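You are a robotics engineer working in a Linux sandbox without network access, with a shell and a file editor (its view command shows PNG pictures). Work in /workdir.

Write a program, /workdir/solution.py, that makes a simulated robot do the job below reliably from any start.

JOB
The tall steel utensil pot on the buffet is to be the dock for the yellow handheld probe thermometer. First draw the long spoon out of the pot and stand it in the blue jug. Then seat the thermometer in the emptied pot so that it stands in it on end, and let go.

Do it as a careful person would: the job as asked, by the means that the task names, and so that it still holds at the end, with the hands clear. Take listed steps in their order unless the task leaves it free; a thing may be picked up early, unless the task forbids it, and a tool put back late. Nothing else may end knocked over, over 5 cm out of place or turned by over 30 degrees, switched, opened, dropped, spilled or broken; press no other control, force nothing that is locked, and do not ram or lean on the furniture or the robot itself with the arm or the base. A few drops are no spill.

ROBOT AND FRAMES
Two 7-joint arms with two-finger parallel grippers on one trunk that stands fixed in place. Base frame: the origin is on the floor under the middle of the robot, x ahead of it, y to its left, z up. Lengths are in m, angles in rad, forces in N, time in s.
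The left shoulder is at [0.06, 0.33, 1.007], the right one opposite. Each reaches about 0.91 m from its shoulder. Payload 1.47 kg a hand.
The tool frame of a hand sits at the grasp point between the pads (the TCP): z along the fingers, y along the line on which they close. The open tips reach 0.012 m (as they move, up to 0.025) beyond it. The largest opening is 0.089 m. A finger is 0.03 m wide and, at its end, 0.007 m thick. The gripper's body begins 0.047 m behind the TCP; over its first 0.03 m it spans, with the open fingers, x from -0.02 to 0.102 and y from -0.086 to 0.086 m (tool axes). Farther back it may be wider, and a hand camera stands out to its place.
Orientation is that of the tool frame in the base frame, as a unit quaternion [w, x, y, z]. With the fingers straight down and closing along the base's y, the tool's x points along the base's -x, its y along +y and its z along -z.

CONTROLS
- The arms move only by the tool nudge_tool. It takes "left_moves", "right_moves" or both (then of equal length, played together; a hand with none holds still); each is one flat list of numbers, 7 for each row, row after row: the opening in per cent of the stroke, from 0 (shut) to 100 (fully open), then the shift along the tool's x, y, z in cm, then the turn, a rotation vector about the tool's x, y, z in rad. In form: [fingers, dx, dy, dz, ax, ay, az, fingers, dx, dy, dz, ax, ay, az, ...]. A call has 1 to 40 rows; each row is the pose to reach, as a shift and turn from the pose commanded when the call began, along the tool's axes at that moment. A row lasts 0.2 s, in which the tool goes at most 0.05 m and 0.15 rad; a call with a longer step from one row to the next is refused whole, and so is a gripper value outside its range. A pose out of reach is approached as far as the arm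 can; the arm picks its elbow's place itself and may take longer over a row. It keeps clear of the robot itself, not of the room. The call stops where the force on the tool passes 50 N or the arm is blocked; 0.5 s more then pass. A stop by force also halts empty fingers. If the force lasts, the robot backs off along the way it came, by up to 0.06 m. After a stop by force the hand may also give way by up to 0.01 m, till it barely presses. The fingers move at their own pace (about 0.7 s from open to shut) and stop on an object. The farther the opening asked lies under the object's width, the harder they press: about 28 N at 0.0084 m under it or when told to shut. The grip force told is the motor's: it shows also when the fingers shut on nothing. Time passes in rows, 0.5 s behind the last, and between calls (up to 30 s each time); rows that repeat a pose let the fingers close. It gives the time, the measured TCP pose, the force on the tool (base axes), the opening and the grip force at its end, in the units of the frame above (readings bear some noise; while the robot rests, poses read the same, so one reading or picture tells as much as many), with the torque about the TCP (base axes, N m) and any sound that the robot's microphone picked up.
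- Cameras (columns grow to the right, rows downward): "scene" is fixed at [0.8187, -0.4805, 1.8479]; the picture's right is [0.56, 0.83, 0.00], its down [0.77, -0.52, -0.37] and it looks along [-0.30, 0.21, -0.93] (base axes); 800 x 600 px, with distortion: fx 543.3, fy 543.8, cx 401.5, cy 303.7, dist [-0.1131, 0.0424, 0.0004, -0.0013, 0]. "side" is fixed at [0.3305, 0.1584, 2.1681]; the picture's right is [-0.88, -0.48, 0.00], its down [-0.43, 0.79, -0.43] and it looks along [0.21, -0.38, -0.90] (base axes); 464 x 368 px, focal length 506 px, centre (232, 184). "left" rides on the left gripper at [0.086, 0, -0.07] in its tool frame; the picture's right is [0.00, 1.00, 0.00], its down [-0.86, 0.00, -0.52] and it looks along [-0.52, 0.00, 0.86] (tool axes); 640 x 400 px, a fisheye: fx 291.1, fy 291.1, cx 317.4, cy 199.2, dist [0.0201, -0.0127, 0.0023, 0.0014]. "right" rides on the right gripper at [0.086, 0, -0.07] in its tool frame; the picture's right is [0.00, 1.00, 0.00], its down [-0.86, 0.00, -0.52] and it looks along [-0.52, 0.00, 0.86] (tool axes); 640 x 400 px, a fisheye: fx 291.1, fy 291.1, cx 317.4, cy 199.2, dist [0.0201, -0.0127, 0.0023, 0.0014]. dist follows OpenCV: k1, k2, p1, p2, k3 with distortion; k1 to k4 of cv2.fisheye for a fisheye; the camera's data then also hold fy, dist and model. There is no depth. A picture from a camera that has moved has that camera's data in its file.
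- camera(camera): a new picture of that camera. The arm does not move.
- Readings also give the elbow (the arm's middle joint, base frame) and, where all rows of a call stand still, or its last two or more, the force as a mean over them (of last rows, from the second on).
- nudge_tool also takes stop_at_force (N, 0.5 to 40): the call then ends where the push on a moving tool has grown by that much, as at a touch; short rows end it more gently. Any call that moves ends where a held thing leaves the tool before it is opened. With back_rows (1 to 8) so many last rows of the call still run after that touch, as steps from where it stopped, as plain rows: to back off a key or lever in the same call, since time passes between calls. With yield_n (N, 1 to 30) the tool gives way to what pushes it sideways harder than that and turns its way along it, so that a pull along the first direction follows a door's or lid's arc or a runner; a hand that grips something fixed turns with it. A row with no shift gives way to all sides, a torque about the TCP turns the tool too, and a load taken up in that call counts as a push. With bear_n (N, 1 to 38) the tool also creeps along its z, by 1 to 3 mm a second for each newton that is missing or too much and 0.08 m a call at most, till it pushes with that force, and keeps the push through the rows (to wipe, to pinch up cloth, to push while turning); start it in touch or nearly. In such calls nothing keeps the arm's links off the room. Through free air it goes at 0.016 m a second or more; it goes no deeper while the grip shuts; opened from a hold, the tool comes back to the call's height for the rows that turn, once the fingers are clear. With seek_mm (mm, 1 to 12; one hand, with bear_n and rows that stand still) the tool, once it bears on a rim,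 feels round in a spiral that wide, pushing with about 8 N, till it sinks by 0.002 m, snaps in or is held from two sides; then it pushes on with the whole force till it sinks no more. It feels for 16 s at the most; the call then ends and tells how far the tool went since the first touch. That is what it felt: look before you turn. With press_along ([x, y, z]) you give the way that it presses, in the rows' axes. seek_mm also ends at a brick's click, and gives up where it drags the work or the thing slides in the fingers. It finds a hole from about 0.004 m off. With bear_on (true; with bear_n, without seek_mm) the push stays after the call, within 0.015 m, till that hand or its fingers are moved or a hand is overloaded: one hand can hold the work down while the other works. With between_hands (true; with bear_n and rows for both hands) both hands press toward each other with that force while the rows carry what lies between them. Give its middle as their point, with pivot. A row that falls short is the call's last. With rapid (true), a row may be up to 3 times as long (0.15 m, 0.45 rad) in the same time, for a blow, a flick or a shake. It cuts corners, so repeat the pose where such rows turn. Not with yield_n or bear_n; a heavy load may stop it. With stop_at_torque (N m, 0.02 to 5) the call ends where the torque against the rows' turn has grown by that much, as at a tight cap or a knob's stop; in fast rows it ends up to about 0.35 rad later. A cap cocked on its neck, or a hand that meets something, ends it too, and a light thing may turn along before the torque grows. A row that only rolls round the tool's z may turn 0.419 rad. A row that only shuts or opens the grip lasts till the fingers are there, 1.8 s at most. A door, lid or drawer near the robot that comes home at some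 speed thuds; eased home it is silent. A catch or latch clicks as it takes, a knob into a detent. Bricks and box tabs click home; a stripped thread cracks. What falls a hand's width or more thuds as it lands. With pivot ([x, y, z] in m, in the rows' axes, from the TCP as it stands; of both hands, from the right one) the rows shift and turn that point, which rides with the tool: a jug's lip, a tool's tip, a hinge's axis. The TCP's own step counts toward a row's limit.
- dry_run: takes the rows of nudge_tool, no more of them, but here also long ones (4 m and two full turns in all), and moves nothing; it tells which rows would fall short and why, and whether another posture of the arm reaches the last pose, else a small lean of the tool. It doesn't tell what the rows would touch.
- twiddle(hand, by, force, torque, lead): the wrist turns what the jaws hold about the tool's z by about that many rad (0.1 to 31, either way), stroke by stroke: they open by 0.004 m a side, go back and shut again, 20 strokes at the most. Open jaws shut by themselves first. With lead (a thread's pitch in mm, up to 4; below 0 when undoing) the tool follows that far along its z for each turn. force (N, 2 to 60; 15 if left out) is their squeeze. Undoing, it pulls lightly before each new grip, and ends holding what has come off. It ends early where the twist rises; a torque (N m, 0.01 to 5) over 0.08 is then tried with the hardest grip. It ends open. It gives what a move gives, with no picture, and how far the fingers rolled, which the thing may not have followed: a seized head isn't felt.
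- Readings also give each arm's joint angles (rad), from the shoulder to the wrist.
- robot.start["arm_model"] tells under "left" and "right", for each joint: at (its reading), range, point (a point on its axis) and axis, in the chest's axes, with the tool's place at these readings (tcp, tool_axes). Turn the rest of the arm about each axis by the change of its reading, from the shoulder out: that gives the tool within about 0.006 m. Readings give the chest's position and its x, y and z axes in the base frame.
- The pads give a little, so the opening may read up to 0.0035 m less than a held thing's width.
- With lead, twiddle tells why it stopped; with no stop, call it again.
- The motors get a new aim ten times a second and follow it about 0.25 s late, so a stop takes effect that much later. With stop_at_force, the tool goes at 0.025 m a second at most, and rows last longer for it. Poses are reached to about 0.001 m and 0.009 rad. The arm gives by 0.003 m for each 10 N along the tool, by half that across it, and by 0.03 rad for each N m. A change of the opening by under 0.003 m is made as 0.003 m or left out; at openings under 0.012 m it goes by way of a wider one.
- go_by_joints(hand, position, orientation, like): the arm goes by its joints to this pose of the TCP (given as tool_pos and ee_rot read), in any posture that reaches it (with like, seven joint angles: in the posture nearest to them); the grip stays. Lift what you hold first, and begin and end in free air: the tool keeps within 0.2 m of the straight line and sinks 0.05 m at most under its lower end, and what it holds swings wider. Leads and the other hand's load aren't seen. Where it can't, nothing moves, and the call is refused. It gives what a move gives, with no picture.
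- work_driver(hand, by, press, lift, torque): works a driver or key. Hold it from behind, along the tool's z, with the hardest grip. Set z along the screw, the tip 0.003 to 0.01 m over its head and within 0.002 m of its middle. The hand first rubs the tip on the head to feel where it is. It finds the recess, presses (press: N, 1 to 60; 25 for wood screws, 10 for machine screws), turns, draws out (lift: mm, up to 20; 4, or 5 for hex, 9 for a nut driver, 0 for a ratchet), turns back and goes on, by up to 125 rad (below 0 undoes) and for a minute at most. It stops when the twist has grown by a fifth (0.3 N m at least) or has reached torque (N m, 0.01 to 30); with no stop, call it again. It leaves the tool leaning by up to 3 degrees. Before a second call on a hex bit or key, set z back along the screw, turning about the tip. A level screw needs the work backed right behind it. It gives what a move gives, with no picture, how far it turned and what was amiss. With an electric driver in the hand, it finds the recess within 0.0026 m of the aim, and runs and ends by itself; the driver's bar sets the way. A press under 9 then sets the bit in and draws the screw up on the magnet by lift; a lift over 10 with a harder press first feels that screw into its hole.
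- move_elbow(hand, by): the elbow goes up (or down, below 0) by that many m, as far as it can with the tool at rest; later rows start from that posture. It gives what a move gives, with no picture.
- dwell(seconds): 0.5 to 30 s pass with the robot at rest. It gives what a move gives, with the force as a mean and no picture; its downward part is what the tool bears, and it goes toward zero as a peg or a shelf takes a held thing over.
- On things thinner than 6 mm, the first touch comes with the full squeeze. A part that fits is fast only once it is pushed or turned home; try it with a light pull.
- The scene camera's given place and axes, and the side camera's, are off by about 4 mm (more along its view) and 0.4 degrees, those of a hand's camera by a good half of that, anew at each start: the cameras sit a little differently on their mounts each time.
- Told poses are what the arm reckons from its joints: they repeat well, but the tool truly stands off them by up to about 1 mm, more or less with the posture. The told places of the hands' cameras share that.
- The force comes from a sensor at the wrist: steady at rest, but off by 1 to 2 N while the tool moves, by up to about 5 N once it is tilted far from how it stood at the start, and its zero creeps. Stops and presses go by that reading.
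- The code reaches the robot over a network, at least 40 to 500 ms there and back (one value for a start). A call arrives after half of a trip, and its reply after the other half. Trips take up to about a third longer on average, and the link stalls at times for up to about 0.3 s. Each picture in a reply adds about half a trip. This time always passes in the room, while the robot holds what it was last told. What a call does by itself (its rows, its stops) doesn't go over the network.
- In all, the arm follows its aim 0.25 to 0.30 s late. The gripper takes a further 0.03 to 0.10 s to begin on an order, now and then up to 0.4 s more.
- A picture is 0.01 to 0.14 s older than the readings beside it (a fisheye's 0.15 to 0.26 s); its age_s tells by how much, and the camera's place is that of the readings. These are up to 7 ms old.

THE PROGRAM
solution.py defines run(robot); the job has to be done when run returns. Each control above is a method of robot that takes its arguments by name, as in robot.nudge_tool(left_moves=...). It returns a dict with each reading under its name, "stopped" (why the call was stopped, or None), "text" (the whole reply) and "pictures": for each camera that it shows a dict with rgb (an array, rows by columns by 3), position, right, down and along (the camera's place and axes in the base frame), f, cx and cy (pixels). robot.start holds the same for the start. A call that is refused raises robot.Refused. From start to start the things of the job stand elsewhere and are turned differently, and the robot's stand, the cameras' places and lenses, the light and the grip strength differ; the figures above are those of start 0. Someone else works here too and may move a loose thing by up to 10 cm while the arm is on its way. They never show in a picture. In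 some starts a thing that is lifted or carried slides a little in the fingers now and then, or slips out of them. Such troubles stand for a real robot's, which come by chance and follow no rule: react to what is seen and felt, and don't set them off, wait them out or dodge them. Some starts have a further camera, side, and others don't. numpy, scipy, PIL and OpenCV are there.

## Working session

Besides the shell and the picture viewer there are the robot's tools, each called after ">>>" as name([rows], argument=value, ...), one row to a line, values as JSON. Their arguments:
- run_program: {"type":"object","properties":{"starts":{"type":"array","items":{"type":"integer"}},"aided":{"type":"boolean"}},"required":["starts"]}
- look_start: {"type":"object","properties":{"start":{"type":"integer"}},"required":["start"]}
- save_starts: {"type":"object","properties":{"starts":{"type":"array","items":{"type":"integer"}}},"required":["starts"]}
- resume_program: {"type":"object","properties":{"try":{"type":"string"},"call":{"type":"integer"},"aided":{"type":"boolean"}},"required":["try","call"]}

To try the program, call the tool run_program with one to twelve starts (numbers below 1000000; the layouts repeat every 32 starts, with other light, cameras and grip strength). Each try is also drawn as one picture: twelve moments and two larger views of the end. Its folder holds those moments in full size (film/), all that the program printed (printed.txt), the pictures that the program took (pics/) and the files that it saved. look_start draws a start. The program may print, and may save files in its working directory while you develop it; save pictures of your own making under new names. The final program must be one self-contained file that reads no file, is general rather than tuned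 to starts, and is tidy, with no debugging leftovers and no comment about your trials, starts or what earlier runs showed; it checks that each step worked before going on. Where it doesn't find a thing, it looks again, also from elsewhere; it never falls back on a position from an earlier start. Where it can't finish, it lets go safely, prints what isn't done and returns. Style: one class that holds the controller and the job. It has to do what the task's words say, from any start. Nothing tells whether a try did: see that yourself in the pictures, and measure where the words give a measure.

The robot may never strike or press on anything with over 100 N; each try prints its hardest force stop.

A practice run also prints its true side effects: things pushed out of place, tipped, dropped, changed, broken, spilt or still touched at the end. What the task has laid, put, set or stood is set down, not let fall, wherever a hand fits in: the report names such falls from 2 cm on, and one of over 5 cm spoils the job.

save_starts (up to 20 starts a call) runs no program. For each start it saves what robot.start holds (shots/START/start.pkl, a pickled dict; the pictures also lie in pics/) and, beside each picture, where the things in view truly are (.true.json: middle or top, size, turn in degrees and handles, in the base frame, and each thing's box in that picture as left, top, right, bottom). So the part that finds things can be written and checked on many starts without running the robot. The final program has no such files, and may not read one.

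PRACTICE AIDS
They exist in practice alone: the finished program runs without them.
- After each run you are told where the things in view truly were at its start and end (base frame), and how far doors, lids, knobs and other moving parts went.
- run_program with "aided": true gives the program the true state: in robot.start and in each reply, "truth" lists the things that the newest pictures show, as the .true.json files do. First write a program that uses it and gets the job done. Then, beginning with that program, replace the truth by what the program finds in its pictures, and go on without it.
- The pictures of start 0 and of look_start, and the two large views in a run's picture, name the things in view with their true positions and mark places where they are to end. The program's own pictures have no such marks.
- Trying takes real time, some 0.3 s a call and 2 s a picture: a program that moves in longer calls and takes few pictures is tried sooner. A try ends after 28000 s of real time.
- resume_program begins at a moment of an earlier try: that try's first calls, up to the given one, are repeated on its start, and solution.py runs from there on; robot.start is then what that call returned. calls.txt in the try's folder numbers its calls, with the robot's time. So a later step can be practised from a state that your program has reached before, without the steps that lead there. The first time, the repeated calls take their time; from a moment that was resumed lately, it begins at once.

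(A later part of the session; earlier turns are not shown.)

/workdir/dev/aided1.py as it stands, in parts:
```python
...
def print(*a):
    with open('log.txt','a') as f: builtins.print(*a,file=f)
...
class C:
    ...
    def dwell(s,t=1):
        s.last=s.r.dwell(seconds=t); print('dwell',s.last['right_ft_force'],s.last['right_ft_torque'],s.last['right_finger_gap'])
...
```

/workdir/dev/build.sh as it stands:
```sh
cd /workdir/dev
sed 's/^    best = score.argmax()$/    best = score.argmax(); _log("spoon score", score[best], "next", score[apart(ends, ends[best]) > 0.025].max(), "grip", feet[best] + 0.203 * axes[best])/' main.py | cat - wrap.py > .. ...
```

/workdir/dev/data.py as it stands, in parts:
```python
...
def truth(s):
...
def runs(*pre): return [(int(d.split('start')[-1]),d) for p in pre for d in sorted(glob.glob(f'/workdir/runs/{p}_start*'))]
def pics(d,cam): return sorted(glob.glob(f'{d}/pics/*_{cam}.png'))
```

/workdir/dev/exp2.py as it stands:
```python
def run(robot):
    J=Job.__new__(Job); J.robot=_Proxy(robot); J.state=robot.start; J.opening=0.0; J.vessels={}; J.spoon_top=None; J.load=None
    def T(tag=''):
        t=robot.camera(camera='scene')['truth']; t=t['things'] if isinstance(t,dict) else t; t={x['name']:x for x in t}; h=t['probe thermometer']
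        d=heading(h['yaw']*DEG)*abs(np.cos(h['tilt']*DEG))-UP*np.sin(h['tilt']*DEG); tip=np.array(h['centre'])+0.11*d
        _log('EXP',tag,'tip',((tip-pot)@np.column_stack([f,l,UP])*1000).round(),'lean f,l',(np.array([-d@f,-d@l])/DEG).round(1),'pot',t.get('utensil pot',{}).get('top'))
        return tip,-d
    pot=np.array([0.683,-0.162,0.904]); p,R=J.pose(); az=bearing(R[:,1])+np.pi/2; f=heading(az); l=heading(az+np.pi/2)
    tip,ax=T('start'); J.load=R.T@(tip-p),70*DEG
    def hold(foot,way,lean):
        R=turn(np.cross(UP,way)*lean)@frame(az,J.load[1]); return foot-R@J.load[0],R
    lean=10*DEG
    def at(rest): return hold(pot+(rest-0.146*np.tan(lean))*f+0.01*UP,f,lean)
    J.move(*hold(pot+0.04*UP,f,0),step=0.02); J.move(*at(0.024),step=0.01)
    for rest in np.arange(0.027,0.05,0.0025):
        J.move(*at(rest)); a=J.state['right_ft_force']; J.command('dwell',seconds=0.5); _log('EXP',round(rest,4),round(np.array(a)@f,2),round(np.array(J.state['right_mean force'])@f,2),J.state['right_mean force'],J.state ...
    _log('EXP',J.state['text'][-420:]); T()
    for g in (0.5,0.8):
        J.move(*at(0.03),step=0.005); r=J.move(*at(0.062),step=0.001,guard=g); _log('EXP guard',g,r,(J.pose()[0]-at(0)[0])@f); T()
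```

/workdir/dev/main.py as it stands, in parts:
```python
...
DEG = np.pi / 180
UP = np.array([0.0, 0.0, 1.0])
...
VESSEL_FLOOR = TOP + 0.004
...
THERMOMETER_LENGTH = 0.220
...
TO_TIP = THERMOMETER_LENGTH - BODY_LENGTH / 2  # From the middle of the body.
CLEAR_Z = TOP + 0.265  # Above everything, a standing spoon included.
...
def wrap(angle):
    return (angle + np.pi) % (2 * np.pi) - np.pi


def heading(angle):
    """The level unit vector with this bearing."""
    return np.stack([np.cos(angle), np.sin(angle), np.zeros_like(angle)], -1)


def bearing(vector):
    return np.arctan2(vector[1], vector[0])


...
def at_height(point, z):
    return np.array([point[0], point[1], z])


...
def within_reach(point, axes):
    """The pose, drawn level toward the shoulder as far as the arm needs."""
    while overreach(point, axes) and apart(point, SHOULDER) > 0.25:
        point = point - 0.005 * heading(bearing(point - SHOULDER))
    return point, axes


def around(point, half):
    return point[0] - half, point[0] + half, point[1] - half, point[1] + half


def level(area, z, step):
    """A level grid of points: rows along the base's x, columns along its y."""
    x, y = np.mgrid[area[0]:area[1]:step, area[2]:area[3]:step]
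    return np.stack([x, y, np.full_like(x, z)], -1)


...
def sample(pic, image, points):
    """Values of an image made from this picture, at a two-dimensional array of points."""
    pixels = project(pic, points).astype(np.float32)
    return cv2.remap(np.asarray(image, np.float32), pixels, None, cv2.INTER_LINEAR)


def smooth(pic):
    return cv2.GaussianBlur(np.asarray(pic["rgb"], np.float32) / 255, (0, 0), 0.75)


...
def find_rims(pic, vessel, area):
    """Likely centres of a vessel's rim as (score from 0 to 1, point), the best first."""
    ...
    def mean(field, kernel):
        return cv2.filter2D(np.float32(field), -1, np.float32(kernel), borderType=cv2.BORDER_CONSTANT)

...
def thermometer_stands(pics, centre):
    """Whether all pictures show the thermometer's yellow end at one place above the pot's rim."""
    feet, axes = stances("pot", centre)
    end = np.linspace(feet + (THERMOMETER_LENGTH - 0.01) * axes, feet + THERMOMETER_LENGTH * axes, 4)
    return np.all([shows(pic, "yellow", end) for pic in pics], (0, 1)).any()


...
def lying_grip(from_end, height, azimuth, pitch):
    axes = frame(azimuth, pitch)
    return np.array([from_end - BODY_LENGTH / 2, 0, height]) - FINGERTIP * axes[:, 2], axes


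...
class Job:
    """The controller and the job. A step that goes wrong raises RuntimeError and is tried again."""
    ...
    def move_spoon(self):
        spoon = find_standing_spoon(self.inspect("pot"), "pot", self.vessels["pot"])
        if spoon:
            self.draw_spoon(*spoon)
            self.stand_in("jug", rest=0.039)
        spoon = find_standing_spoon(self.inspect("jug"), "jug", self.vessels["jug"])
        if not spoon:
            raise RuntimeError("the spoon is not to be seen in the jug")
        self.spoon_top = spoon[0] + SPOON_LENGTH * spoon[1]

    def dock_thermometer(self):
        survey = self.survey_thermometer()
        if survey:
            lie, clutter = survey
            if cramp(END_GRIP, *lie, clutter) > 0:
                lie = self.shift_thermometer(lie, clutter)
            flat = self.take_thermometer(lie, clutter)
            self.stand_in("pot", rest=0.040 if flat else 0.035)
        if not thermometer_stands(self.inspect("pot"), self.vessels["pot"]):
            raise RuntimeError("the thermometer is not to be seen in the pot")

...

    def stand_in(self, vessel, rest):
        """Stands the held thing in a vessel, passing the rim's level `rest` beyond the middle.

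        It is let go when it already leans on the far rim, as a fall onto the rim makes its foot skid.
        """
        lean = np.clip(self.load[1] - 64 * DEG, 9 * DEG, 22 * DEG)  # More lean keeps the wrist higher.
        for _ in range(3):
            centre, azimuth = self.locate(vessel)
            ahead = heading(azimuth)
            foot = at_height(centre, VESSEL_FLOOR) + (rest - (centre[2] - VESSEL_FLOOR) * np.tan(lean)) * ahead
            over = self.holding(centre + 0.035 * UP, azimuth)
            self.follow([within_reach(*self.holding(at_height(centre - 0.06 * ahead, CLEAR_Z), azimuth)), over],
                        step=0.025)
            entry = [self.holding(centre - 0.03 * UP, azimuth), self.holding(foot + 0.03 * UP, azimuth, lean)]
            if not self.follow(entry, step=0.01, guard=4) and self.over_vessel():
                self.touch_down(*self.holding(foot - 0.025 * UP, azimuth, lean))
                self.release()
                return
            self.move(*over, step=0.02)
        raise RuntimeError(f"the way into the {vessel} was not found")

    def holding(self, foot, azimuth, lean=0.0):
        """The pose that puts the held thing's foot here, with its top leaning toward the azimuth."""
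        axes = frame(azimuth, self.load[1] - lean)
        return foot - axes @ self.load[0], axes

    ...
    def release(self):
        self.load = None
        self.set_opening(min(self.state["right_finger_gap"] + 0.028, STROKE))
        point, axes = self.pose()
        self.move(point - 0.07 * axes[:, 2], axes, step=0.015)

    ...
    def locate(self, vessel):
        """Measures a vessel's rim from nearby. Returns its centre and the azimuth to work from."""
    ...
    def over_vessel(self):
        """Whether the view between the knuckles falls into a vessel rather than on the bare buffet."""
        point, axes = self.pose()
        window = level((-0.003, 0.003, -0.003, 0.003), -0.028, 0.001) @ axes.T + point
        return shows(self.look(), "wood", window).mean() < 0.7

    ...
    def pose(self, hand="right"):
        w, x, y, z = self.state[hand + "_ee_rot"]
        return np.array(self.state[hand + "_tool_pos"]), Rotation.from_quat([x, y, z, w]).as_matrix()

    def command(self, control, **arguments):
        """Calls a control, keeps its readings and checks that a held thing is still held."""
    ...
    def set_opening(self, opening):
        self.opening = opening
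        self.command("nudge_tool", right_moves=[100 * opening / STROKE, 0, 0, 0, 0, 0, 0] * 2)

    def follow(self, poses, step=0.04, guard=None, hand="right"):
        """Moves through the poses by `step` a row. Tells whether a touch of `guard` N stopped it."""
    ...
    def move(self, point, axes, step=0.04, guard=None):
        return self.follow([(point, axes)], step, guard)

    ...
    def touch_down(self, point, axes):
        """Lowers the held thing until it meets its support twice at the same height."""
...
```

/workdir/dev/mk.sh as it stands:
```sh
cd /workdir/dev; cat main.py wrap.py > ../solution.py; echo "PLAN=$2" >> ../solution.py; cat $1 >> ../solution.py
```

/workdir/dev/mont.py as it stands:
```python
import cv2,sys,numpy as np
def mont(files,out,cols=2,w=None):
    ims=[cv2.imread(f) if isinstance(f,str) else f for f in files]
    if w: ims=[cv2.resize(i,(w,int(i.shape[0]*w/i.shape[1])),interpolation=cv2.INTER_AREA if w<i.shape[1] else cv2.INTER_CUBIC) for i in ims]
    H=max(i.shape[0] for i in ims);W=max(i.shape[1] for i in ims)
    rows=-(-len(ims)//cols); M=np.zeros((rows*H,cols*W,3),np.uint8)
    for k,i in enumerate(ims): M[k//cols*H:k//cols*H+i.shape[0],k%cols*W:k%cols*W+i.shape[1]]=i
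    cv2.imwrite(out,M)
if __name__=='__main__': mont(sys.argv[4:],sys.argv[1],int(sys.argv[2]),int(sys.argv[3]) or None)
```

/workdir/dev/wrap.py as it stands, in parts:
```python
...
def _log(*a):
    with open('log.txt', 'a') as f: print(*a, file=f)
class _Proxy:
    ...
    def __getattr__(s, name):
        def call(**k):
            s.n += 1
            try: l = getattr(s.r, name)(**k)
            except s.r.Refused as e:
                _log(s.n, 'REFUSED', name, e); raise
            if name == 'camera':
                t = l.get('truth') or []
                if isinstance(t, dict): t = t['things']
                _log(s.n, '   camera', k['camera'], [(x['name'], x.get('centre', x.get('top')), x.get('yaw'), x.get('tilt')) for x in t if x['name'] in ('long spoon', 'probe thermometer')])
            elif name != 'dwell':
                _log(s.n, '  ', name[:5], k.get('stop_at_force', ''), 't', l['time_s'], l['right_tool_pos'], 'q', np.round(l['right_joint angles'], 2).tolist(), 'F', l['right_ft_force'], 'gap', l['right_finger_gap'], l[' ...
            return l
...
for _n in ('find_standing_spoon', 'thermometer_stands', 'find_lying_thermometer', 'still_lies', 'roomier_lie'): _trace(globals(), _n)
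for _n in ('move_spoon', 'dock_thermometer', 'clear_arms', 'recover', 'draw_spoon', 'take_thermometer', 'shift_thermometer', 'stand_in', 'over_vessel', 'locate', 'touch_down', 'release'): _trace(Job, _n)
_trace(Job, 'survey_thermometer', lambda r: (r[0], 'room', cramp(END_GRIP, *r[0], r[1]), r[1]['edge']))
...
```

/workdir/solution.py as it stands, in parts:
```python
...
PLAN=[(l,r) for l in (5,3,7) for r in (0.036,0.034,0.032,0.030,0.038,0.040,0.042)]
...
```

View /workdir/a.png

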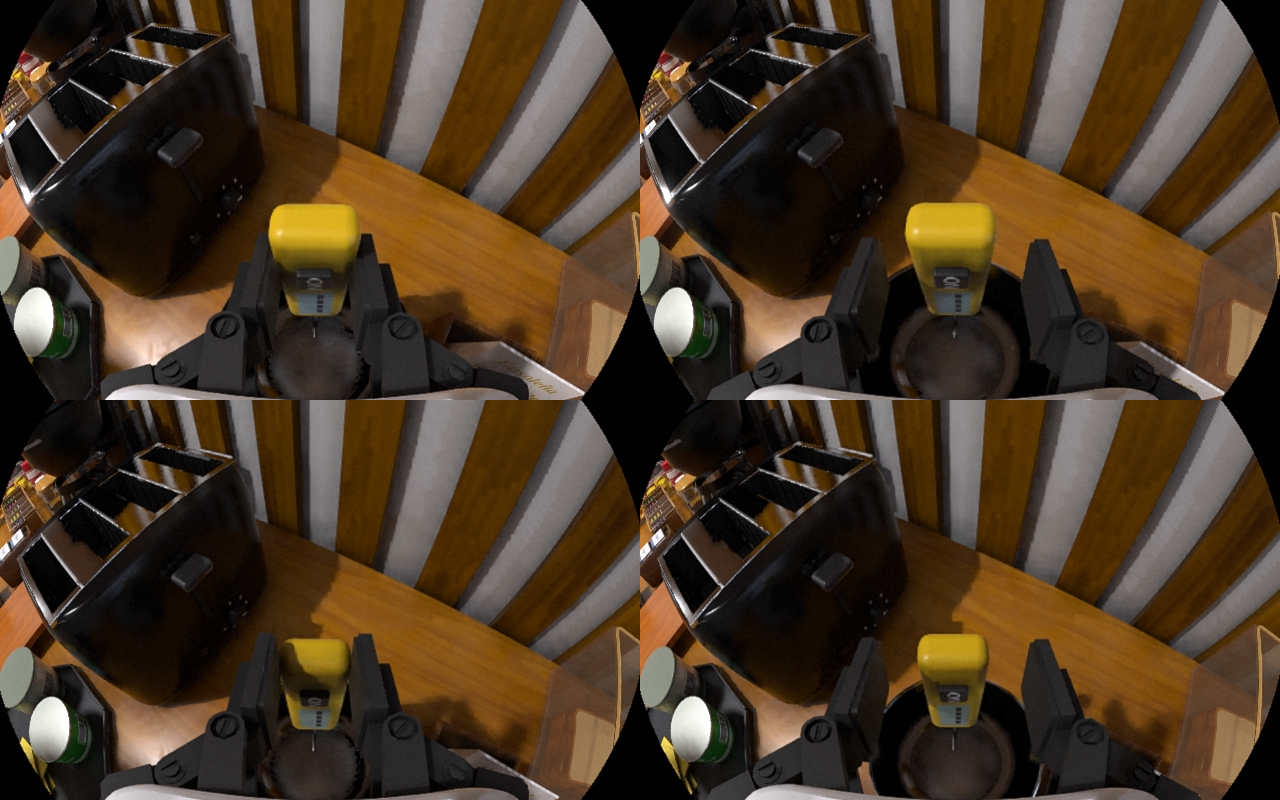

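```bash
cd /workdir/dev && cat > exp3.py <<'E'

def run(robot):
    job = Job(robot); job.opening = 0.0
    know = {}
    def see(cam='right'):
        robot.dwell(seconds=0.5)
        t = robot.camera(camera=cam)['truth']
        if isinstance(t, dict): t = t['things']
        for x in t: know[x['name']] = dict(x, top=list(x.get('top', x.get('centre', [0,0]))[:2]) + [0.904])
    def load(from_end):
        p, a = lying_grip(from_end, 0.0075, np.pi, -20 * DEG)
        return a.T @ (np.array([TO_TIP, 0, 0.009]) - p), 70 * DEG
    job.load = load(0.033)
    az = bearing(job.pose()[1][:, 1]) + np.pi / 2
    ahead = heading(az)
    see('scene'); see()
    def regrasp():
        job.load = None; job.set_opening(0.06); see()
        th = know['probe thermometer']
        mid = np.array(th['centre']); ln = np.pi / 2 - th['tilt'] * DEG
        if (mid - know['utensil pot']['top']) @ ahead < -0.005: raise SystemExit
        tip = mid - 0.11 * (np.sin(ln) * ahead + np.cos(ln) * UP)
        L = load(0.016 if ln > 20 * DEG else 0.033)
        job.load = L; pose = job.holding(tip, az, ln); job.load = None
        job.move(*pose, step=0.01)
        job.set_opening(0.0)
        job.load = L
        job.move(pose[0] + 0.01 * UP, pose[1], step=0.005)
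    for lean, rest in PLAN:
      lean *= DEG
      for _ in range(4):
       try:
        if not job.load: regrasp()
        pot = np.array(know['utensil pot']['top'])
        foot = pot + (rest - 0.156 * np.tan(lean)) * ahead
        job.move(*job.holding(pot + 0.012 * UP, az, 3 * DEG), step=0.01)
        job.move(*job.holding(foot + 0.008 * UP, az, lean), step=0.004)
        job.touch_down(*job.holding(foot - 0.02 * UP, az, lean))
        f1 = np.array(robot.dwell(seconds=1)['right_ft_force'])
        see(); th0 = know['probe thermometer']; p1 = know['utensil pot']
        job.load = None
        job.set_opening(0.06)
        f2 = np.array(robot.dwell(seconds=2)['right_ft_force'])
        see(); th = know['probe thermometer']
        def d(p): return np.round(1000 * np.array([(np.array(p) - pot) @ ahead, (np.array(p) - pot) @ heading(az + np.pi / 2)])).astype(int)
        _log('R lean', round(lean / DEG), 'rest', rest, 'F %.2f %.2f' % ((f1 - f2) @ ahead, (f1 - f2)[2]), 'held', d(th0['centre']), th0['tilt'], 'pot tilt', p1.get('tilt'), '-> ', d(th['centre']), th['tilt'], 'yaw', round(wrap(th['yaw'] * DEG - az - np.pi) / DEG), 'pot', d(know['utensil pot']['top']), know['utensil pot']['yaw'])
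        break
       except RuntimeError as e: _log('R', e); job.load = None
E
sh mk.sh exp3.py "[(l,r) for l in (5,3,7) for r in (0.036,0.033,0.030,0.027,0.039,0.042)]"
```

```text
(no output)
```

>>> resume_program(try="012_start3", call=90, aided=true)

```text
start 3: the program ran to its end; ended at 552 s after 322 calls; force stops 1, the hardest at 56 N; side effects: none; picture: runs/015_start3/film.png
truly, at the start (base frame, m): long spoon middle [0.62, -0.175, 1.02], turned -134.0 degrees; spare jug top [0.395, -0.062, 0.905], turned 6.0 degrees; probe thermometer middle [0.428, -0.326, 0.909], turned -40.0 degrees; utensil pot top [0.644, -0.15, 0.904], turned -154.0 degrees; enamel jug middle [0.372, -0.064, 0.975], turned 6.0 degrees; thermometer button middle [0.363, -0.272, 0.921], slid to -0.0 (shut 0.0, open 0.003); margarine tub lid middle [0.468, 0.119, 0.961], turned -66.0 degrees; cheese slice middle [0.349, 0.139, 0.927], turned 66.0 degrees; cheese slice middle [0.351, 0.137, 0.918], turned -12.0 degrees; cheese slice middle [0.349, 0.159, 0.924], turned 40.0 degrees; cheese slice middle [0.361, 0.15, 0.921], turned 14.0 degrees; cheese slice middle [0.353, 0.137, 0.909], turned -90.0 degrees; cheese slice middle [0.347, 0.157, 0.915], turned -38.0 degrees; cheese slice middle [0.36, 0.154, 0.912], turned -64.0 degrees; cream cheese tub lid middle [0.468, 0.214, 0.981], turned -75.0 degrees; margarine tub middle [0.468, 0.119, 0.933], turned -66.0 degrees
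truly, at the end (base frame, m): long spoon middle [0.403, -0.028, 1.021], turned -104.0 degrees; spare jug top [0.395, -0.062, 0.905], turned 6.0 degrees; probe thermometer middle [0.658, -0.13, 1.002], turned -151.0 degrees; utensil pot top [0.657, -0.135, 0.904], turned -157.0 degrees; thermometer button middle [0.685, -0.116, 1.082], slid to -0.0 (shut 0.0, open 0.003); utensil pot middle [0.657, -0.135, 0.98], turned -157.0 degrees; jam pouch middle [0.695, -0.289, 0.977], turned -96.0 degrees; toaster cancel button middle [0.68, 0.024, 0.938], slid to -0.0 (shut 0.0, open 0.002); jam pouch middle [0.643, -0.289, 0.977], turned -96.0 degrees; toaster browning dial middle [0.74, 0.02, 0.938], turned to 100.0 degrees (shut 0.0, open 250.0); jam pouch middle [0.591, -0.289, 0.977], turned -96.0 degrees; wooden caddy middle [0.641, -0.289, 0.93], turned -90.0 degrees; toaster lever middle [0.71, 0.118, 1.024], slid to -0.0 (shut 0.0, open 0.076); toaster middle [0.71, 0.136, 0.995], turned 0.0 degrees; enamel jug middle [0.372, -0.064, 0.975], turned 6.0 degrees; margarine tub lid middle [0.468, 0.119, 0.961], turned -66.0 degrees
truly, parts that move: thermometer button slides from 0 (shut) to 3 (open) mm: -0 at the start, -0 to -0 on the way, -0 at the end; toaster cancel button slides from 0 (shut) to 2 (open) mm: -0 at the start, -0 to -0 on the way, -0 at the end; toaster browning dial turns from 0 (shut) to 250 (open) degrees: 100 at the start, 100 to 100 on the way, 100 at the end; toaster lever slides from 0 (shut) to 76 (open) mm: -0 at the start, -0 to -0 on the way, -0 at the end; bread tongs arm turns from 0 (shut) to 14 (open) degrees: -0 at the start, -0 to -0 on the way, -0 at the end
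```

```bash
cd /workdir && grep "^R" runs/015_start3/log.txt
```

```text
R lean 5 rest 0.036 F -0.79 0.20 held [36  1] 87 pot tilt 0 ->  [34  0] 86 yaw -12 pot [1 0] -154.0
R lean 5 rest 0.033 F -0.10 -0.10 held [28  0] 85 pot tilt 0 ->  [31  0] 84 yaw 0 pot [0 0] -154.0
R lean 5 rest 0.03 F 0.15 0.20 held [26  1] 80 pot tilt 0 ->  [27  0] 80 yaw -1 pot [ 1 -1] -154.0
R lean 5 rest 0.027 F -0.14 0.30 held [22  0] 85 pot tilt 0 ->  [4 2] 62 yaw 7 pot [-1  1] -154.0
R the held thing slipped out of the fingers
R lean 5 rest 0.039 F -0.39 0.10 held [36  0] 85 pot tilt 1 ->  [-3  5] 118 yaw 163 pot [ 1 -1] -154.0
R stopped in row 17 (right hand): the force on the tool passed its limit at 56 N (the readings are from after the stop); the commanded pose is now the measured one
R lean 5 rest 0.042 F -0.14 0.60 held [34  0] 88 pot tilt 0 ->  [35  0] 87 yaw -1 pot [2 0] -152.0
R lean 3 rest 0.036 F 0.19 0.20 held [33  0] 87 pot tilt 0 ->  [33  1] 87 yaw 2 pot [1 0] -153.0
R lean 3 rest 0.033 F 0.14 0.00 held [32  1] 87 pot tilt 0 ->  [32  1] 87 yaw -1 pot [0 0] -152.0
R lean 3 rest 0.03 F -0.03 0.30 held [27  1] 87 pot tilt 0 ->  [31  1] 85 yaw -4 pot [0 0] -152.0
R lean 3 rest 0.027 F 0.03 -0.40 held [25  0] 87 pot tilt 0 ->  [4 3] 62 yaw 8 pot [0 0] -152.0
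R lean 3 rest 0.039 F -0.70 0.00 held [36  1] 88 pot tilt 0 ->  [33 -2] 87 yaw -30 pot [1 0] -153.0
R lean 3 rest 0.042 F -1.12 1.60 held [28  0] 78 pot tilt 0 ->  [6 0] 63 yaw 1 pot [2 0] -153.0
R lean 7 rest 0.036 F -0.12 0.10 held [29  0] 83 pot tilt 0 ->  [29  0] 83 yaw 1 pot [0 0] -153.0
R lean 7 rest 0.033 F 0.03 0.40 held [23  0] 82 pot tilt 0 ->  [4 0] 62 yaw -2 pot [0 0] -153.0
R lean 7 rest 0.03 F 0.45 0.50 held [25  0] 83 pot tilt 0 ->  [2 2] 63 yaw -2 pot [-1  0] -153.0
R the held thing slipped out of the fingers
R lean 7 rest 0.027 F 0.10 0.10 held [19  1] 83 pot tilt 0 ->  [3 5] 62 yaw 0 pot [-1  3] -154.0
R lean 7 rest 0.039 F -0.74 0.80 held [35 -1] 85 pot tilt 1 ->  [6 2] 63 yaw -5 pot [2 0] -156.0
R lean 7 rest 0.042 F -0.74 0.30 held [37  2] 83 pot tilt 2 ->  [7 4] 62 yaw -2 pot [4 0] -157.0
```

```bash
cd /workdir && cat dev/exp1.py | head -40; for r in 008 009; do echo == $r; cat runs/${r}_start8/printed.txt | head -40 | cut -c1-150; grep -v "nudge\|camera\|^>" runs/${r}_start8/log.txt | head -50 | cut -c1-120; done
```

```text
def run(robot):
    J=Job.__new__(Job); J.robot=_Proxy(robot); J.state=robot.start; J.opening=0.0; J.vessels={}; J.spoon_top=None; J.load=None
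    def T(tag=''):
        t=robot.camera(camera='scene')['truth']; t=t['things'] if isinstance(t,dict) else t; t={x['name']:x for x in t}; h=t['probe thermometer']
        d=heading(h['yaw']*DEG)*abs(np.cos(h['tilt']*DEG))-UP*np.sin(h['tilt']*DEG); tip=np.array(h['centre'])+0.11*d
        _log('EXP',tag,'tip',((tip-pot)@np.column_stack([f,l,UP])*1000).round(),'lean f,l',(np.array([-d@f,-d@l])/DEG).round(1),'pot',t.get('utensil pot',{}).get('top'))
        return tip,-d
    pot=np.array([0.683,-0.162,0.904]); p,R=J.pose(); az=bearing(R[:,1])+np.pi/2; f=heading(az); l=heading(az+np.pi/2)
    tip,ax=T('start'); J.load=R.T@(tip-p),70*DEG
    def hold(foot,way,lean):
        R=turn(np.cross(UP,way)*lean)@frame(az,J.load[1]); return foot-R@J.load[0],R
    for name,way,rest,lean,slow in VARIANTS(f,l):
        lean*=DEG; foot=pot+(rest-0.156*np.tan(lean))*way
        J.move(*hold(pot+0.04*UP,way,0),step=0.02); J.move(*hold(foot+0.015*UP,way,lean),step=0.01)
        J.touch_down(*hold(foot-0.02*UP,way,lean)); T(name+' down')
        if slow:
            J.command('nudge_tool',right_moves=[v for g in np.arange(0.030,0.0601,0.0032) for v in [100*g/STROKE,0,0,0,0,0,0]*2]) if not setattr(J,'load',None) else 0
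        J.load=None; J.set_opening(0.06); T(name+' open')
        p,R=J.pose(); J.move(p-0.07*R[:,2],R,step=0.015); J.command('dwell',seconds=20); tip,ax=T(name+' 20s')
        z=frame(az,70*DEG-np.arcsin(ax@f))[:,2]; y=unit(np.cross(z,ax)); R=np.column_stack([np.cross(y,z),y,z]); p=tip+0.187*ax-0.0225*z
        J.move(p,R,step=0.01); J.grasp(tip,ax,0.01,0.04); J.move(p+0.02*UP-0.005*way,R,step=0.01)
def VARIANTS(f,l): return [('side5',l,0.028,5,1),('fwd4',f,0.034,4,0),('side4',l,0.024,3,1),('fwd6c',f,0.039,6,0),('fwd3',f,0.031,3,0),('back',-f,0.034,4,0),('fwd9slow',f,0.031,9,1)]
== 008
Traceback (most recent call last):
  File "solution.py", line 789, in run
    J.move(*hold(pot+0.04*UP,way,0),step=0.02); J.move(*hold(foot+0.015*UP,way,lean),step=0.01)
    ~~~~~~^^^^^^^^^^^^^^^^^^^^^^^^^^^^^^^^^^^^
  File "solution.py", line 668, in move
    return self.follow([(point, axes)], step, guard)
           ~~~~~~~~~~~^^^^^^^^^^^^^^^^^^^^^^^^^^^^^^
  File "solution.py", line 660, in follow
    stopped = self.command("nudge_tool", **{hand + "_moves": np.ravel(rows).tolist()}, **options)
  File "solution.py", line 638, in command
    raise RuntimeError("the held thing slipped out of the fingers")
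RuntimeError: the held thing slipped out of the fingers
EXP start tip [ -3.   3. 196.] lean f,l [-0. -0.] pot None
EXP side5 down tip [ 1. 24.  0.] lean f,l [0. 0.] pot None
EXP side5 open tip [ 1. 26. -1.] lean f,l [0. 0.] pot None
EXP side5 20s tip [ 1. 26. -1.] lean f,l [0. 0.] pot None
EXP fwd4 down tip [26.  1.  0.] lean f,l [ 4.  -0.3] pot None
EXP fwd4 open tip [24.  2.  0.] lean f,l [ 5.  -0.4] pot None
EXP fwd4 20s tip [24.  2.  0.] lean f,l [ 5.  -0.4] pot None
EXP side4 down tip [-0. 21.  0.] lean f,l [-0.2  1. ] pot None
EXP side4 open tip [ 2. 16.  0.] lean f,l [-10.9   0.2] pot None
EXP side4 20s tip [44.  8. -1.] lean f,l [-24.1   2.2] pot None
EXP fwd6c down tip [25.  0.  0.] lean f,l [ 3.  -0.2] pot None
EXP fwd6c open tip [24.  1. -0.] lean f,l [ 6.8 -1.6] pot None
EXP fwd6c 20s tip [24.  1. -0.] lean f,l [ 6.8 -1.6] pot None
EXP fwd3 down tip [23. -0.  0.] lean f,l [3.  0.2] pot None
EXP fwd3 open tip [-39.  -3.  -0.] lean f,l [26.  -0.1] pot None
EXP fwd3 20s tip [-39.  -3.  -0.] lean f,l [26.  -0.1] pot None
== 009
EXP start tip [ -3.   3. 196.] lean f,l [-0. -0.] pot None
EXP 0.027 -1.44 -1.29 [-0.58, -1.61, -1.2] [0.15, -0.13, 0.1]
EXP 0.0295 -1.09 -1.11 [-0.39, -1.59, -1.2] [0.14, -0.11, 0.12]
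EXP 0.032 -1.08 -1.16 [-0.43, -1.62, -1.13] [0.12, -0.1, 0.11]
EXP 0.0345 -1.13 -1.12 [-0.4, -1.59, -1.11] [0.1, -0.08, 0.09]
EXP 0.037 -1.91 -1.64 [-0.7, -2.11, -0.92] [0.13, -0.12, 0.12]
EXP 0.0395 -1.67 -1.43 [-0.65, -1.78, -1.18] [0.12, -0.11, 0.1]
EXP 0.042 -1.91 -1.47 [-0.62, -1.9, -1.21] [0.11, -0.12, 0.11]
EXP 0.0445 -1.91 -1.12 [-0.41, -1.56, -1.3] [0.14, -0.12, 0.1]
EXP 0.047 -2.1 -1.69 [-1.11, -1.48, -0.95] [0.13, -0.09, 0.13]
EXP 0.0495 -2.16 -1.93 [-1.13, -1.94, -0.84] [0.12, -0.12, 0.09]
EXP  1.1067]
right_ee_rot: [-0.126, 0.839, 0.215, 0.484]
right_ft_force: [-1.3, -1.9, -0.8]
right_mean force: [-1.13, -1.94, -0.84]
right_ft_torque: [0.12, -0.12, 0.09]
right_finger_gap: 0.032
right_grasp_force: 27.2
right_joint angles: [0.257, 0.169, 0.066, 1.855, 1.103, 0.173, -1.197]
right_elbow: [0.1568, -0.301, 1.2871]
chest position: [0.0, -0.0, 1.007]
chest axes: [[1.0, 0.0, 0.0], [0.0, 1.0, 0.0], [0.0, 0.0, 1.0]]
EXP  tip [20.  2.  4.] lean f,l [10.9 -0.2] pot None
EXP guard 0.5 True 0.03245652413910982
EXP  tip [ 2. -1.  0.] lean f,l [11.9  0.6] pot None
EXP guard 0.8 True 0.030854198567143973
EXP  tip [4. 2. 0.] lean f,l [10.9 -0.2] pot None
```

```bash
cd /workdir/dev && python3 - <<'E'
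s=open('exp3.py').read()
s=s.replace('''        job.touch_down(*job.holding(foot - 0.02''','''        pushes = []
        for step in range(12):
            job.move(*job.holding(foot + 0.008 * UP + step * 0.0015 * ahead, az, lean), step=0.004)
            job.command('dwell', seconds=1.5)
            pushes.append(-ahead @ job.state['right_mean force'])
            if step > 1 and pushes[-1] > np.median(pushes[-4:-1]) + 0.25: break
        foot = foot + (step - 1) * 0.0015 * ahead
        rest = round(rest + (step - 1) * 0.0015, 4)
        _log('R', np.round(100 * (np.array(pushes) - pushes[0])).astype(int))
        job.move(*job.holding(foot + 0.008 * UP, az, lean), step=0.004)
        job.touch_down(*job.holding(foot - 0.02''').replace("['right_ft_force']","['right_mean force']").replace("for lean, rest in PLAN:\n      lean *= DEG\n      for _ in range(4):\n","for lean, rest0 in PLAN:\n      lean *= DEG\n      for _ in range(4):\n       rest = rest0\n")
s=s.replace("if (mid - know['utensil pot']['top']) @ ahead < -0.005: raise SystemExit","if th['tilt'] > 95 or abs(wrap(th['yaw'] * DEG - az - np.pi)) > 0.7: raise SystemExit")
open('exp4.py','w').write(s)
E
sh mk.sh exp4.py "[(l,r) for l in (7,5) for r in (0.028,0.0283,0.0286,0.0289,0.0292)]"
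```

```text
(no output)
```

>>> resume_program(try="012_start5", call=90, aided=true)

```text
start 5: the program ran to its end; ended at 617 s after 304 calls; force stops 0; side effects: none; picture: runs/016_start5/film.png
truly, at the start (base frame, m): long spoon middle [0.781, -0.31, 1.02], turned -143.0 degrees; spare jug top [0.518, -0.107, 0.905], turned 122.0 degrees; probe thermometer middle [0.282, -0.49, 0.909], turned 91.0 degrees; utensil pot top [0.809, -0.289, 0.904], turned -163.0 degrees; margarine tub lid middle [0.418, 0.119, 0.961], turned -66.0 degrees; thermometer button middle [0.283, -0.575, 0.921], slid to -0.0 (shut 0.0, open 0.003); cheese slice middle [0.299, 0.139, 0.927], turned 66.0 degrees; margarine tub middle [0.418, 0.119, 0.933], turned -66.0 degrees; cheese slice middle [0.301, 0.137, 0.918], turned -12.0 degrees; cheese slice middle [0.311, 0.15, 0.921], turned 14.0 degrees; bread tongs middle [0.506, -0.442, 0.907], turned -5.0 degrees; cheese slice middle [0.299, 0.159, 0.924], turned 40.0 degrees; cream cheese tub lid middle [0.418, 0.214, 0.981], turned -75.0 degrees; cheese slice middle [0.303, 0.137, 0.909], turned -90.0 degrees; enamel jug middle [0.53, -0.126, 0.975], turned 122.0 degrees; cheese slice middle [0.297, 0.157, 0.915], turned -38.0 degrees
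truly, at the end (base frame, m): long spoon middle [0.542, -0.081, 1.021], turned -132.0 degrees; spare jug top [0.518, -0.107, 0.905], turned 122.0 degrees; probe thermometer middle [0.816, -0.285, 1.002], turned -161.0 degrees; thermometer button middle [0.843, -0.276, 1.083], slid to -0.0 (shut 0.0, open 0.003); utensil pot middle [0.813, -0.287, 0.98], turned -165.0 degrees; jam pouch middle [0.645, -0.288, 0.977], turned -96.0 degrees; bread slice middle [0.737, -0.462, 0.954]; bread slice middle [0.737, -0.462, 0.941]; bread slice middle [0.742, -0.462, 0.928]; jam pouch middle [0.593, -0.288, 0.977], turned -96.0 degrees; bread slice middle [0.738, -0.462, 0.914]; wooden caddy middle [0.591, -0.288, 0.93], turned -90.0 degrees; bread box lid middle [0.708, -0.57, 1.023], turned to -0.0 degrees (shut 0.0, open 88.0); jam pouch middle [0.541, -0.288, 0.977], turned -96.0 degrees; bread slice middle [0.736, -0.57, 0.967]; bread slice middle [0.739, -0.57, 0.954]
truly, parts that move: thermometer button slides from 0 (shut) to 3 (open) mm: -0 at the start, -0 to -0 on the way, -0 at the end; bread tongs arm turns from 0 (shut) to 14 (open) degrees: -0 at the start, -0 to -0 on the way, -0 at the end; bread box lid turns from 0 (shut) to 88 (open) degrees: -0 at the start, -0 to -0 on the way, -0 at the end; toaster lever slides from 0 (shut) to 76 (open) mm: -0 at the start, -0 to -0 on the way, -0 at the end; toaster cancel button slides from 0 (shut) to 2 (open) mm: -0 at the start, -0 to -0 on the way, -0 at the end; toaster browning dial turns from 0 (shut) to 250 (open) degrees: 100 at the start, 100 to 100 on the way, 100 at the end; toaster oven temperature dial turns from 0 (shut) to 270 (open) degrees: 0 at the start, 0 to 0 on the way, 0 at the end; toaster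 oven timer dial turns from 0 (shut) to 270 (open) degrees: -0 at the start, -0 to -0 on the way, -0 at the end
```

```bash
cd /workdir && grep "^R" runs/016_start5/log.txt
```

```text
R [ 0  2 -3 -1 -4 23]
R lean 7 rest 0.034 F 0.20 0.26 held [29  0] 83 pot tilt 0 ->  [29  0] 83 yaw 0 pot [0 0] -163.0
R [   0  -63 -109 -177 -317 -293  132]
R lean 7 rest 0.0358 F -0.64 0.72 held [27  0] 80 pot tilt 0 ->  [26 -1] 79 yaw -3 pot [0 0] -163.0
R [ 0 14 11 19 24 20 86]
R lean 7 rest 0.0361 F -0.54 0.21 held [30  0] 83 pot tilt 0 ->  [29  0] 83 yaw -1 pot [1 0] -163.0
R [ 0 -4 -2 11 53]
R lean 7 rest 0.0334 F 0.09 0.18 held [28  1] 83 pot tilt 0 ->  [28  1] 82 yaw 0 pot [0 0] -164.0
R [  0   7  -2 -10 -11   7  78]
R lean 7 rest 0.0367 F 0.22 0.10 held [30  1] 83 pot tilt 0 ->  [31  1] 83 yaw -1 pot [1 0] -164.0
R [  0   4  15  13   9  10 100]
R lean 5 rest 0.0355 F 0.24 0.09 held [32  1] 85 pot tilt 0 ->  [32  2] 85 yaw 4 pot [0 1] -164.0
R [ 0  5 13  5  2  7 83]
R lean 5 rest 0.0358 F 0.04 0.51 held [32  1] 85 pot tilt 0 ->  [32  1] 85 yaw -1 pot [1 0] -165.0
R [   0  -72  -91 -140 -181 -226 -295  -28]
R lean 5 rest 0.0376 F 0.44 0.53 held [26  0] 80 pot tilt 0 ->  [26  0] 80 yaw 1 pot [0 0] -165.0
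R [  0 -14 -12 -20  -3  49]
R lean 5 rest 0.0349 F 0.29 0.34 held [32  1] 85 pot tilt 0 ->  [32  1] 85 yaw 2 pot [1 1] -165.0
R [  0  75 146]
R lean 5 rest 0.0307 F 0.09 0.69 held [25  0] 84 pot tilt 0 ->  [3 1] 63 yaw 2 pot [0 0] -165.0
```

```bash
cd /workdir && grep -n "thermometer_stands" runs/012_start6/log.txt | head -1; sed -n '/> release/,/thermometer_stands/p' runs/012_start6/log.txt | grep -c "camera right"; ls runs/012_start6/pics/*right.png | sed -n 18,32p | xargs -n1 basename | tr '\n' ' '; python3 dev/mont.py a.png 2 0 $(ls runs/012_start6/pics/*right.png | tail -4)
```

```text
145:< thermometer_stands [] False
16
090_right.png 095_right.png 099_right.png 109_right.png 114_right.png 124_right.png 128_right.png 131_right.png 135_right.png 140_right.png 145_right.png 150_right.png 153_right.png 157_right.png 160_right.png 
```

View /workdir/a.png

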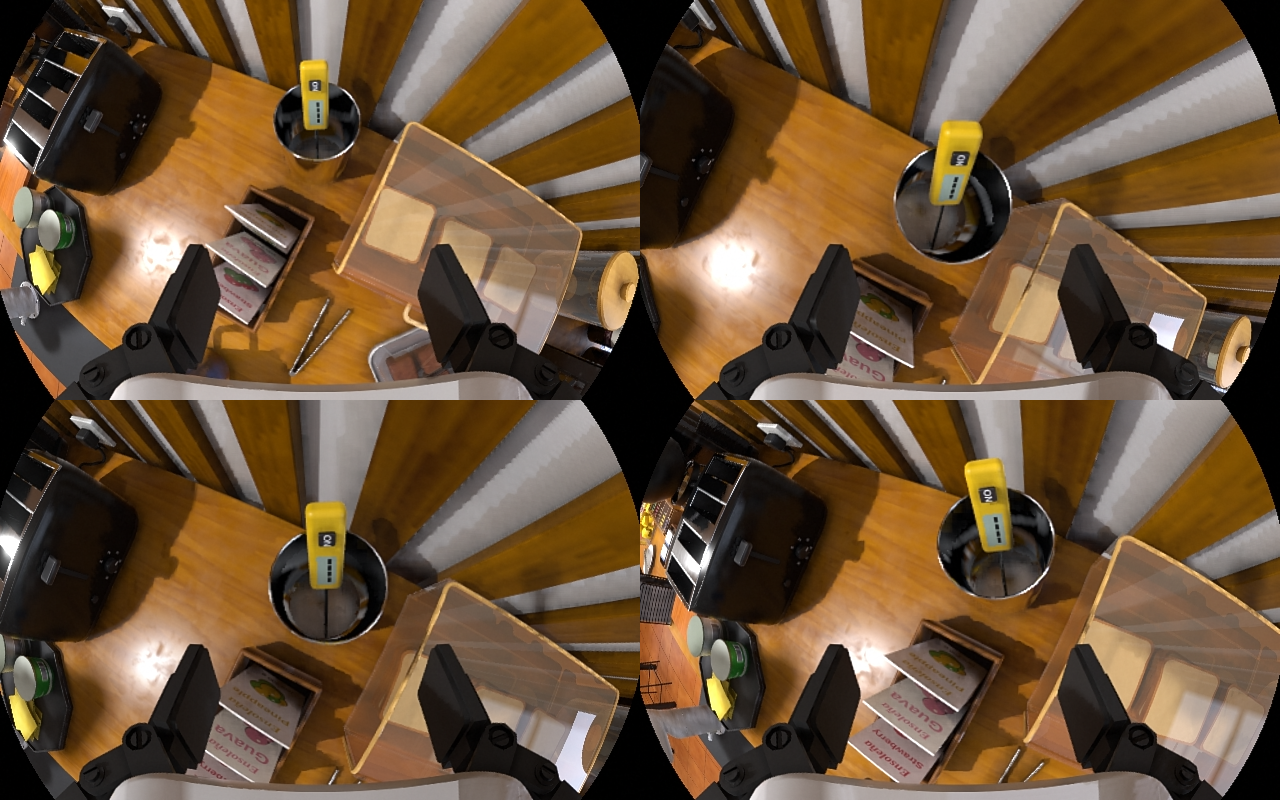

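```bash
cd /workdir/dev && cat > t_st.py <<'E'
import sys; from data import *; from main import *; from mont import mont
ims=[]
for s,d in runs('011','012'):
    P=[load(f) for f in pics(d,'right')[-3:]]
    c=np.mean([find_rims(p,'pot',around(truth(s)['pot'],0.08))[0][1] for p in P],0)
    out=[]
    for p in P:
        h,ss,v=cv2.split(cv2.cvtColor(smooth(p),cv2.COLOR_RGB2HSV))
        warm=(h>26)&(h<40)&(ss>0.6)&(v>0.3); m=np.median(h[warm])
        g=level(around(c,0.045),1.07,0.001); H,S,V=(sample(p,a,g) for a in (h,ss,v))
        k=(H>38)&(H<70)&(S>0.6)&(V>0.3)
        out.append((round(float(m),1),np.percentile(H[k],[10,50,90]).round(1).tolist()))
    print(s,thermometer_stands(P,c),out)
    p=P[1]; h,ss,v=cv2.split(cv2.cvtColor(smooth(p),cv2.COLOR_RGB2HSV)); h=h-out[1][0]
    im=p['rgb'][...,::-1].copy(); im[(h>8)&(h<35)&(ss>0.42)&(v>0.1)]=(255,0,255); ims.append(im[40:280,200:440])
mont(ims,'/workdir/a.png',5)
E
python3 t_st.py
```

```text
7 True [(32.4, [41.7, 43.6, 45.0]), (32.3, [41.3, 43.0, 44.7]), (31.8, [42.5, 43.9, 44.6])]
10 True [(31.0, [39.7, 42.1, 43.4]), (30.5, [39.9, 41.7, 42.8]), (30.1, [39.3, 41.2, 41.9])]
13 True [(35.3, [47.0, 49.2, 50.5]), (35.9, [47.5, 49.1, 50.2]), (35.9, [47.4, 49.5, 50.5])]
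16 True [(33.7, [45.7, 47.8, 48.5]), (33.9, [45.5, 47.8, 48.4]), (33.6, [45.4, 47.4, 48.4])]
2 True [(32.6, [42.4, 44.7, 45.9]), (32.3, [42.8, 44.6, 46.0]), (32.3, [43.1, 45.6, 46.9])]
3 True [(32.8, [43.3, 46.3, 47.0]), (32.8, [43.7, 46.5, 47.1]), (32.5, [43.9, 46.3, 46.9])]
4 True [(32.0, [41.4, 44.3, 45.2]), (31.6, [41.5, 44.4, 45.3]), (31.3, [42.0, 44.1, 45.1])]
5 True [(32.7, [42.7, 45.3, 46.2]), (32.7, [43.2, 45.5, 46.4]), (32.4, [43.0, 45.4, 46.3])]
6 False [(33.5, [44.3, 46.7, 47.6]), (33.5, [44.5, 46.6, 47.4]), (32.6, [44.5, 46.4, 47.5])]
```

View /workdir/a.png

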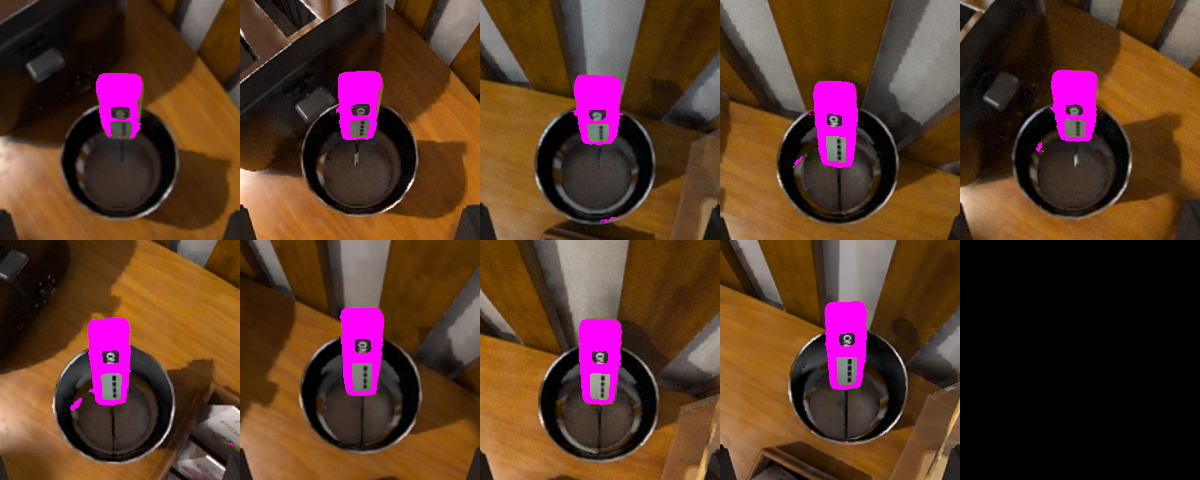

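```bash
cd /workdir && python3 - <<'E'
p='dev/main.py'; s=open(p).read()
s=s.replace('''    end = np.linspace(feet + (THERMOMETER_LENGTH - 0.01) * axes, feet + THERMOMETER_LENGTH * axes, 4)
''','''    end = np.array([feet + (THERMOMETER_LENGTH - short) * axes for short in (0.015, 0.02, 0.025)])
''')
a=s.index('    def stand_in(self'); b=s.index('    def holding(self')
s=s[:a]+'''    def stand_in(self, vessel, beyond):
        """Stands the held thing in a vessel. It passes the rim's level this far `beyond` the middle."""
        lean = np.clip(self.load[1] - 64 * DEG, 6 * DEG, 22 * DEG)  # More lean keeps the wrist higher.
        for _ in range(3):
            centre, azimuth = self.locate(vessel)
            ahead = heading(azimuth)
            slope = UP + np.tan(lean) * ahead
            foot = centre + beyond * ahead - (centre[2] - VESSEL_FLOOR) * slope
            high = within_reach(*self.holding(at_height(centre - 0.06 * ahead, CLEAR_Z), azimuth))
            over = self.holding(centre + 0.035 * UP, azimuth)
            self.follow([high, over], step=0.025)
            entry = [self.holding(centre - 0.03 * UP, azimuth), self.holding(foot + 0.03 * UP, azimuth, lean)]
            if not self.follow(entry, step=0.01, guard=4) and self.over_vessel():
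                self.touch_down(*self.holding(foot - 0.025 * UP, azimuth, lean))
                self.meet_rim(ahead, slope)
                self.release()
                return
            self.move(*over, step=0.02)
        raise RuntimeError(f"the way into the {vessel} was not found")

    def meet_rim(self, ahead, slope):
        """Feels for the far rim with the standing thing and sets it down just short of it.

        Its foot would skid if it were let go pressing on the rim, or had to fall onto it.
        """
        point, axes = self.pose()
        step, pushes = 0.0015 * ahead, []
        while len(pushes) < 12 and (len(pushes) < 2 or pushes[-1] < np.median(pushes[-4:-1]) + 0.3):
            point = point + step
            self.move(point + step + 0.012 * slope, axes, step=0.004)
            self.command("dwell", seconds=1.5)
            pushes.append(-ahead @ self.state["right_mean force"])
        self.move(point + 0.008 * slope, axes, step=0.004)
        self.touch_down(point - 0.015 * slope, axes)

'''+s[b:]
s=s.replace('self.stand_in("jug", rest=0.039)','self.stand_in("jug", beyond=0.026)').replace('self.stand_in("pot", rest=0.040 if flat else 0.035)','self.stand_in("pot", beyond=0.025 if flat else 0.020)')
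open(p,'w').write(s)
E
sed -i "s/'touch_down', 'release')/'touch_down', 'release', 'meet_rim')/" dev/wrap.py
python3 - <<'E'
p='/workdir/dev/wrap.py'; s=open(p).read()
s=s.replace("            elif name != 'dwell':","            elif name == 'dwell' and k['seconds'] > 1:\n                w,x,y,z=l['right_ee_rot']; a=Rotation.from_quat([x,y,z,w]).as_matrix(); _log(s.n, 'push', round(float(-heading(bearing(a[:,1])+np.pi/2) @ l['right_mean force']),2))\n            elif name != 'dwell':")
open(p,'w').write(s)
E
cat > dev/brief.sh <<'E'
# usage: brief.sh NNN
for d in /workdir/runs/$1_start*; do echo "== $(basename $d)"; grep -h "spoon score\|TROUBLE\|REFUSED\|> shift_\|False\|SOUND\|blocked\|nudge 4.*STOP" $d/log.txt | sed 's/array//g; s/np.float64//g; s/ q \[[^]]*\]//; s/\([0-9]\.[0-9][0-9][0-9]\)[0-9]*/\1/g; s/  */ /g; s/grip .*//' | cut -c1-120; awk '/> meet_rim/{printf "\npush:"} / push /{printf " %s",$3} END{print ""}' $d/log.txt | grep .; grep "camera right" $d/log.txt | tail -1 | cut -c1-200; done
E
sh dev/build.sh; cd dev; python3 t_st.py | cut -c1-10 | tr '\n' ' '
```

```text
7 True [(3 10 True [( 13 True [( 16 True [( 2 True [(3 3 True [(3 4 True [(3 5 True [(3 6 True [(3 
```

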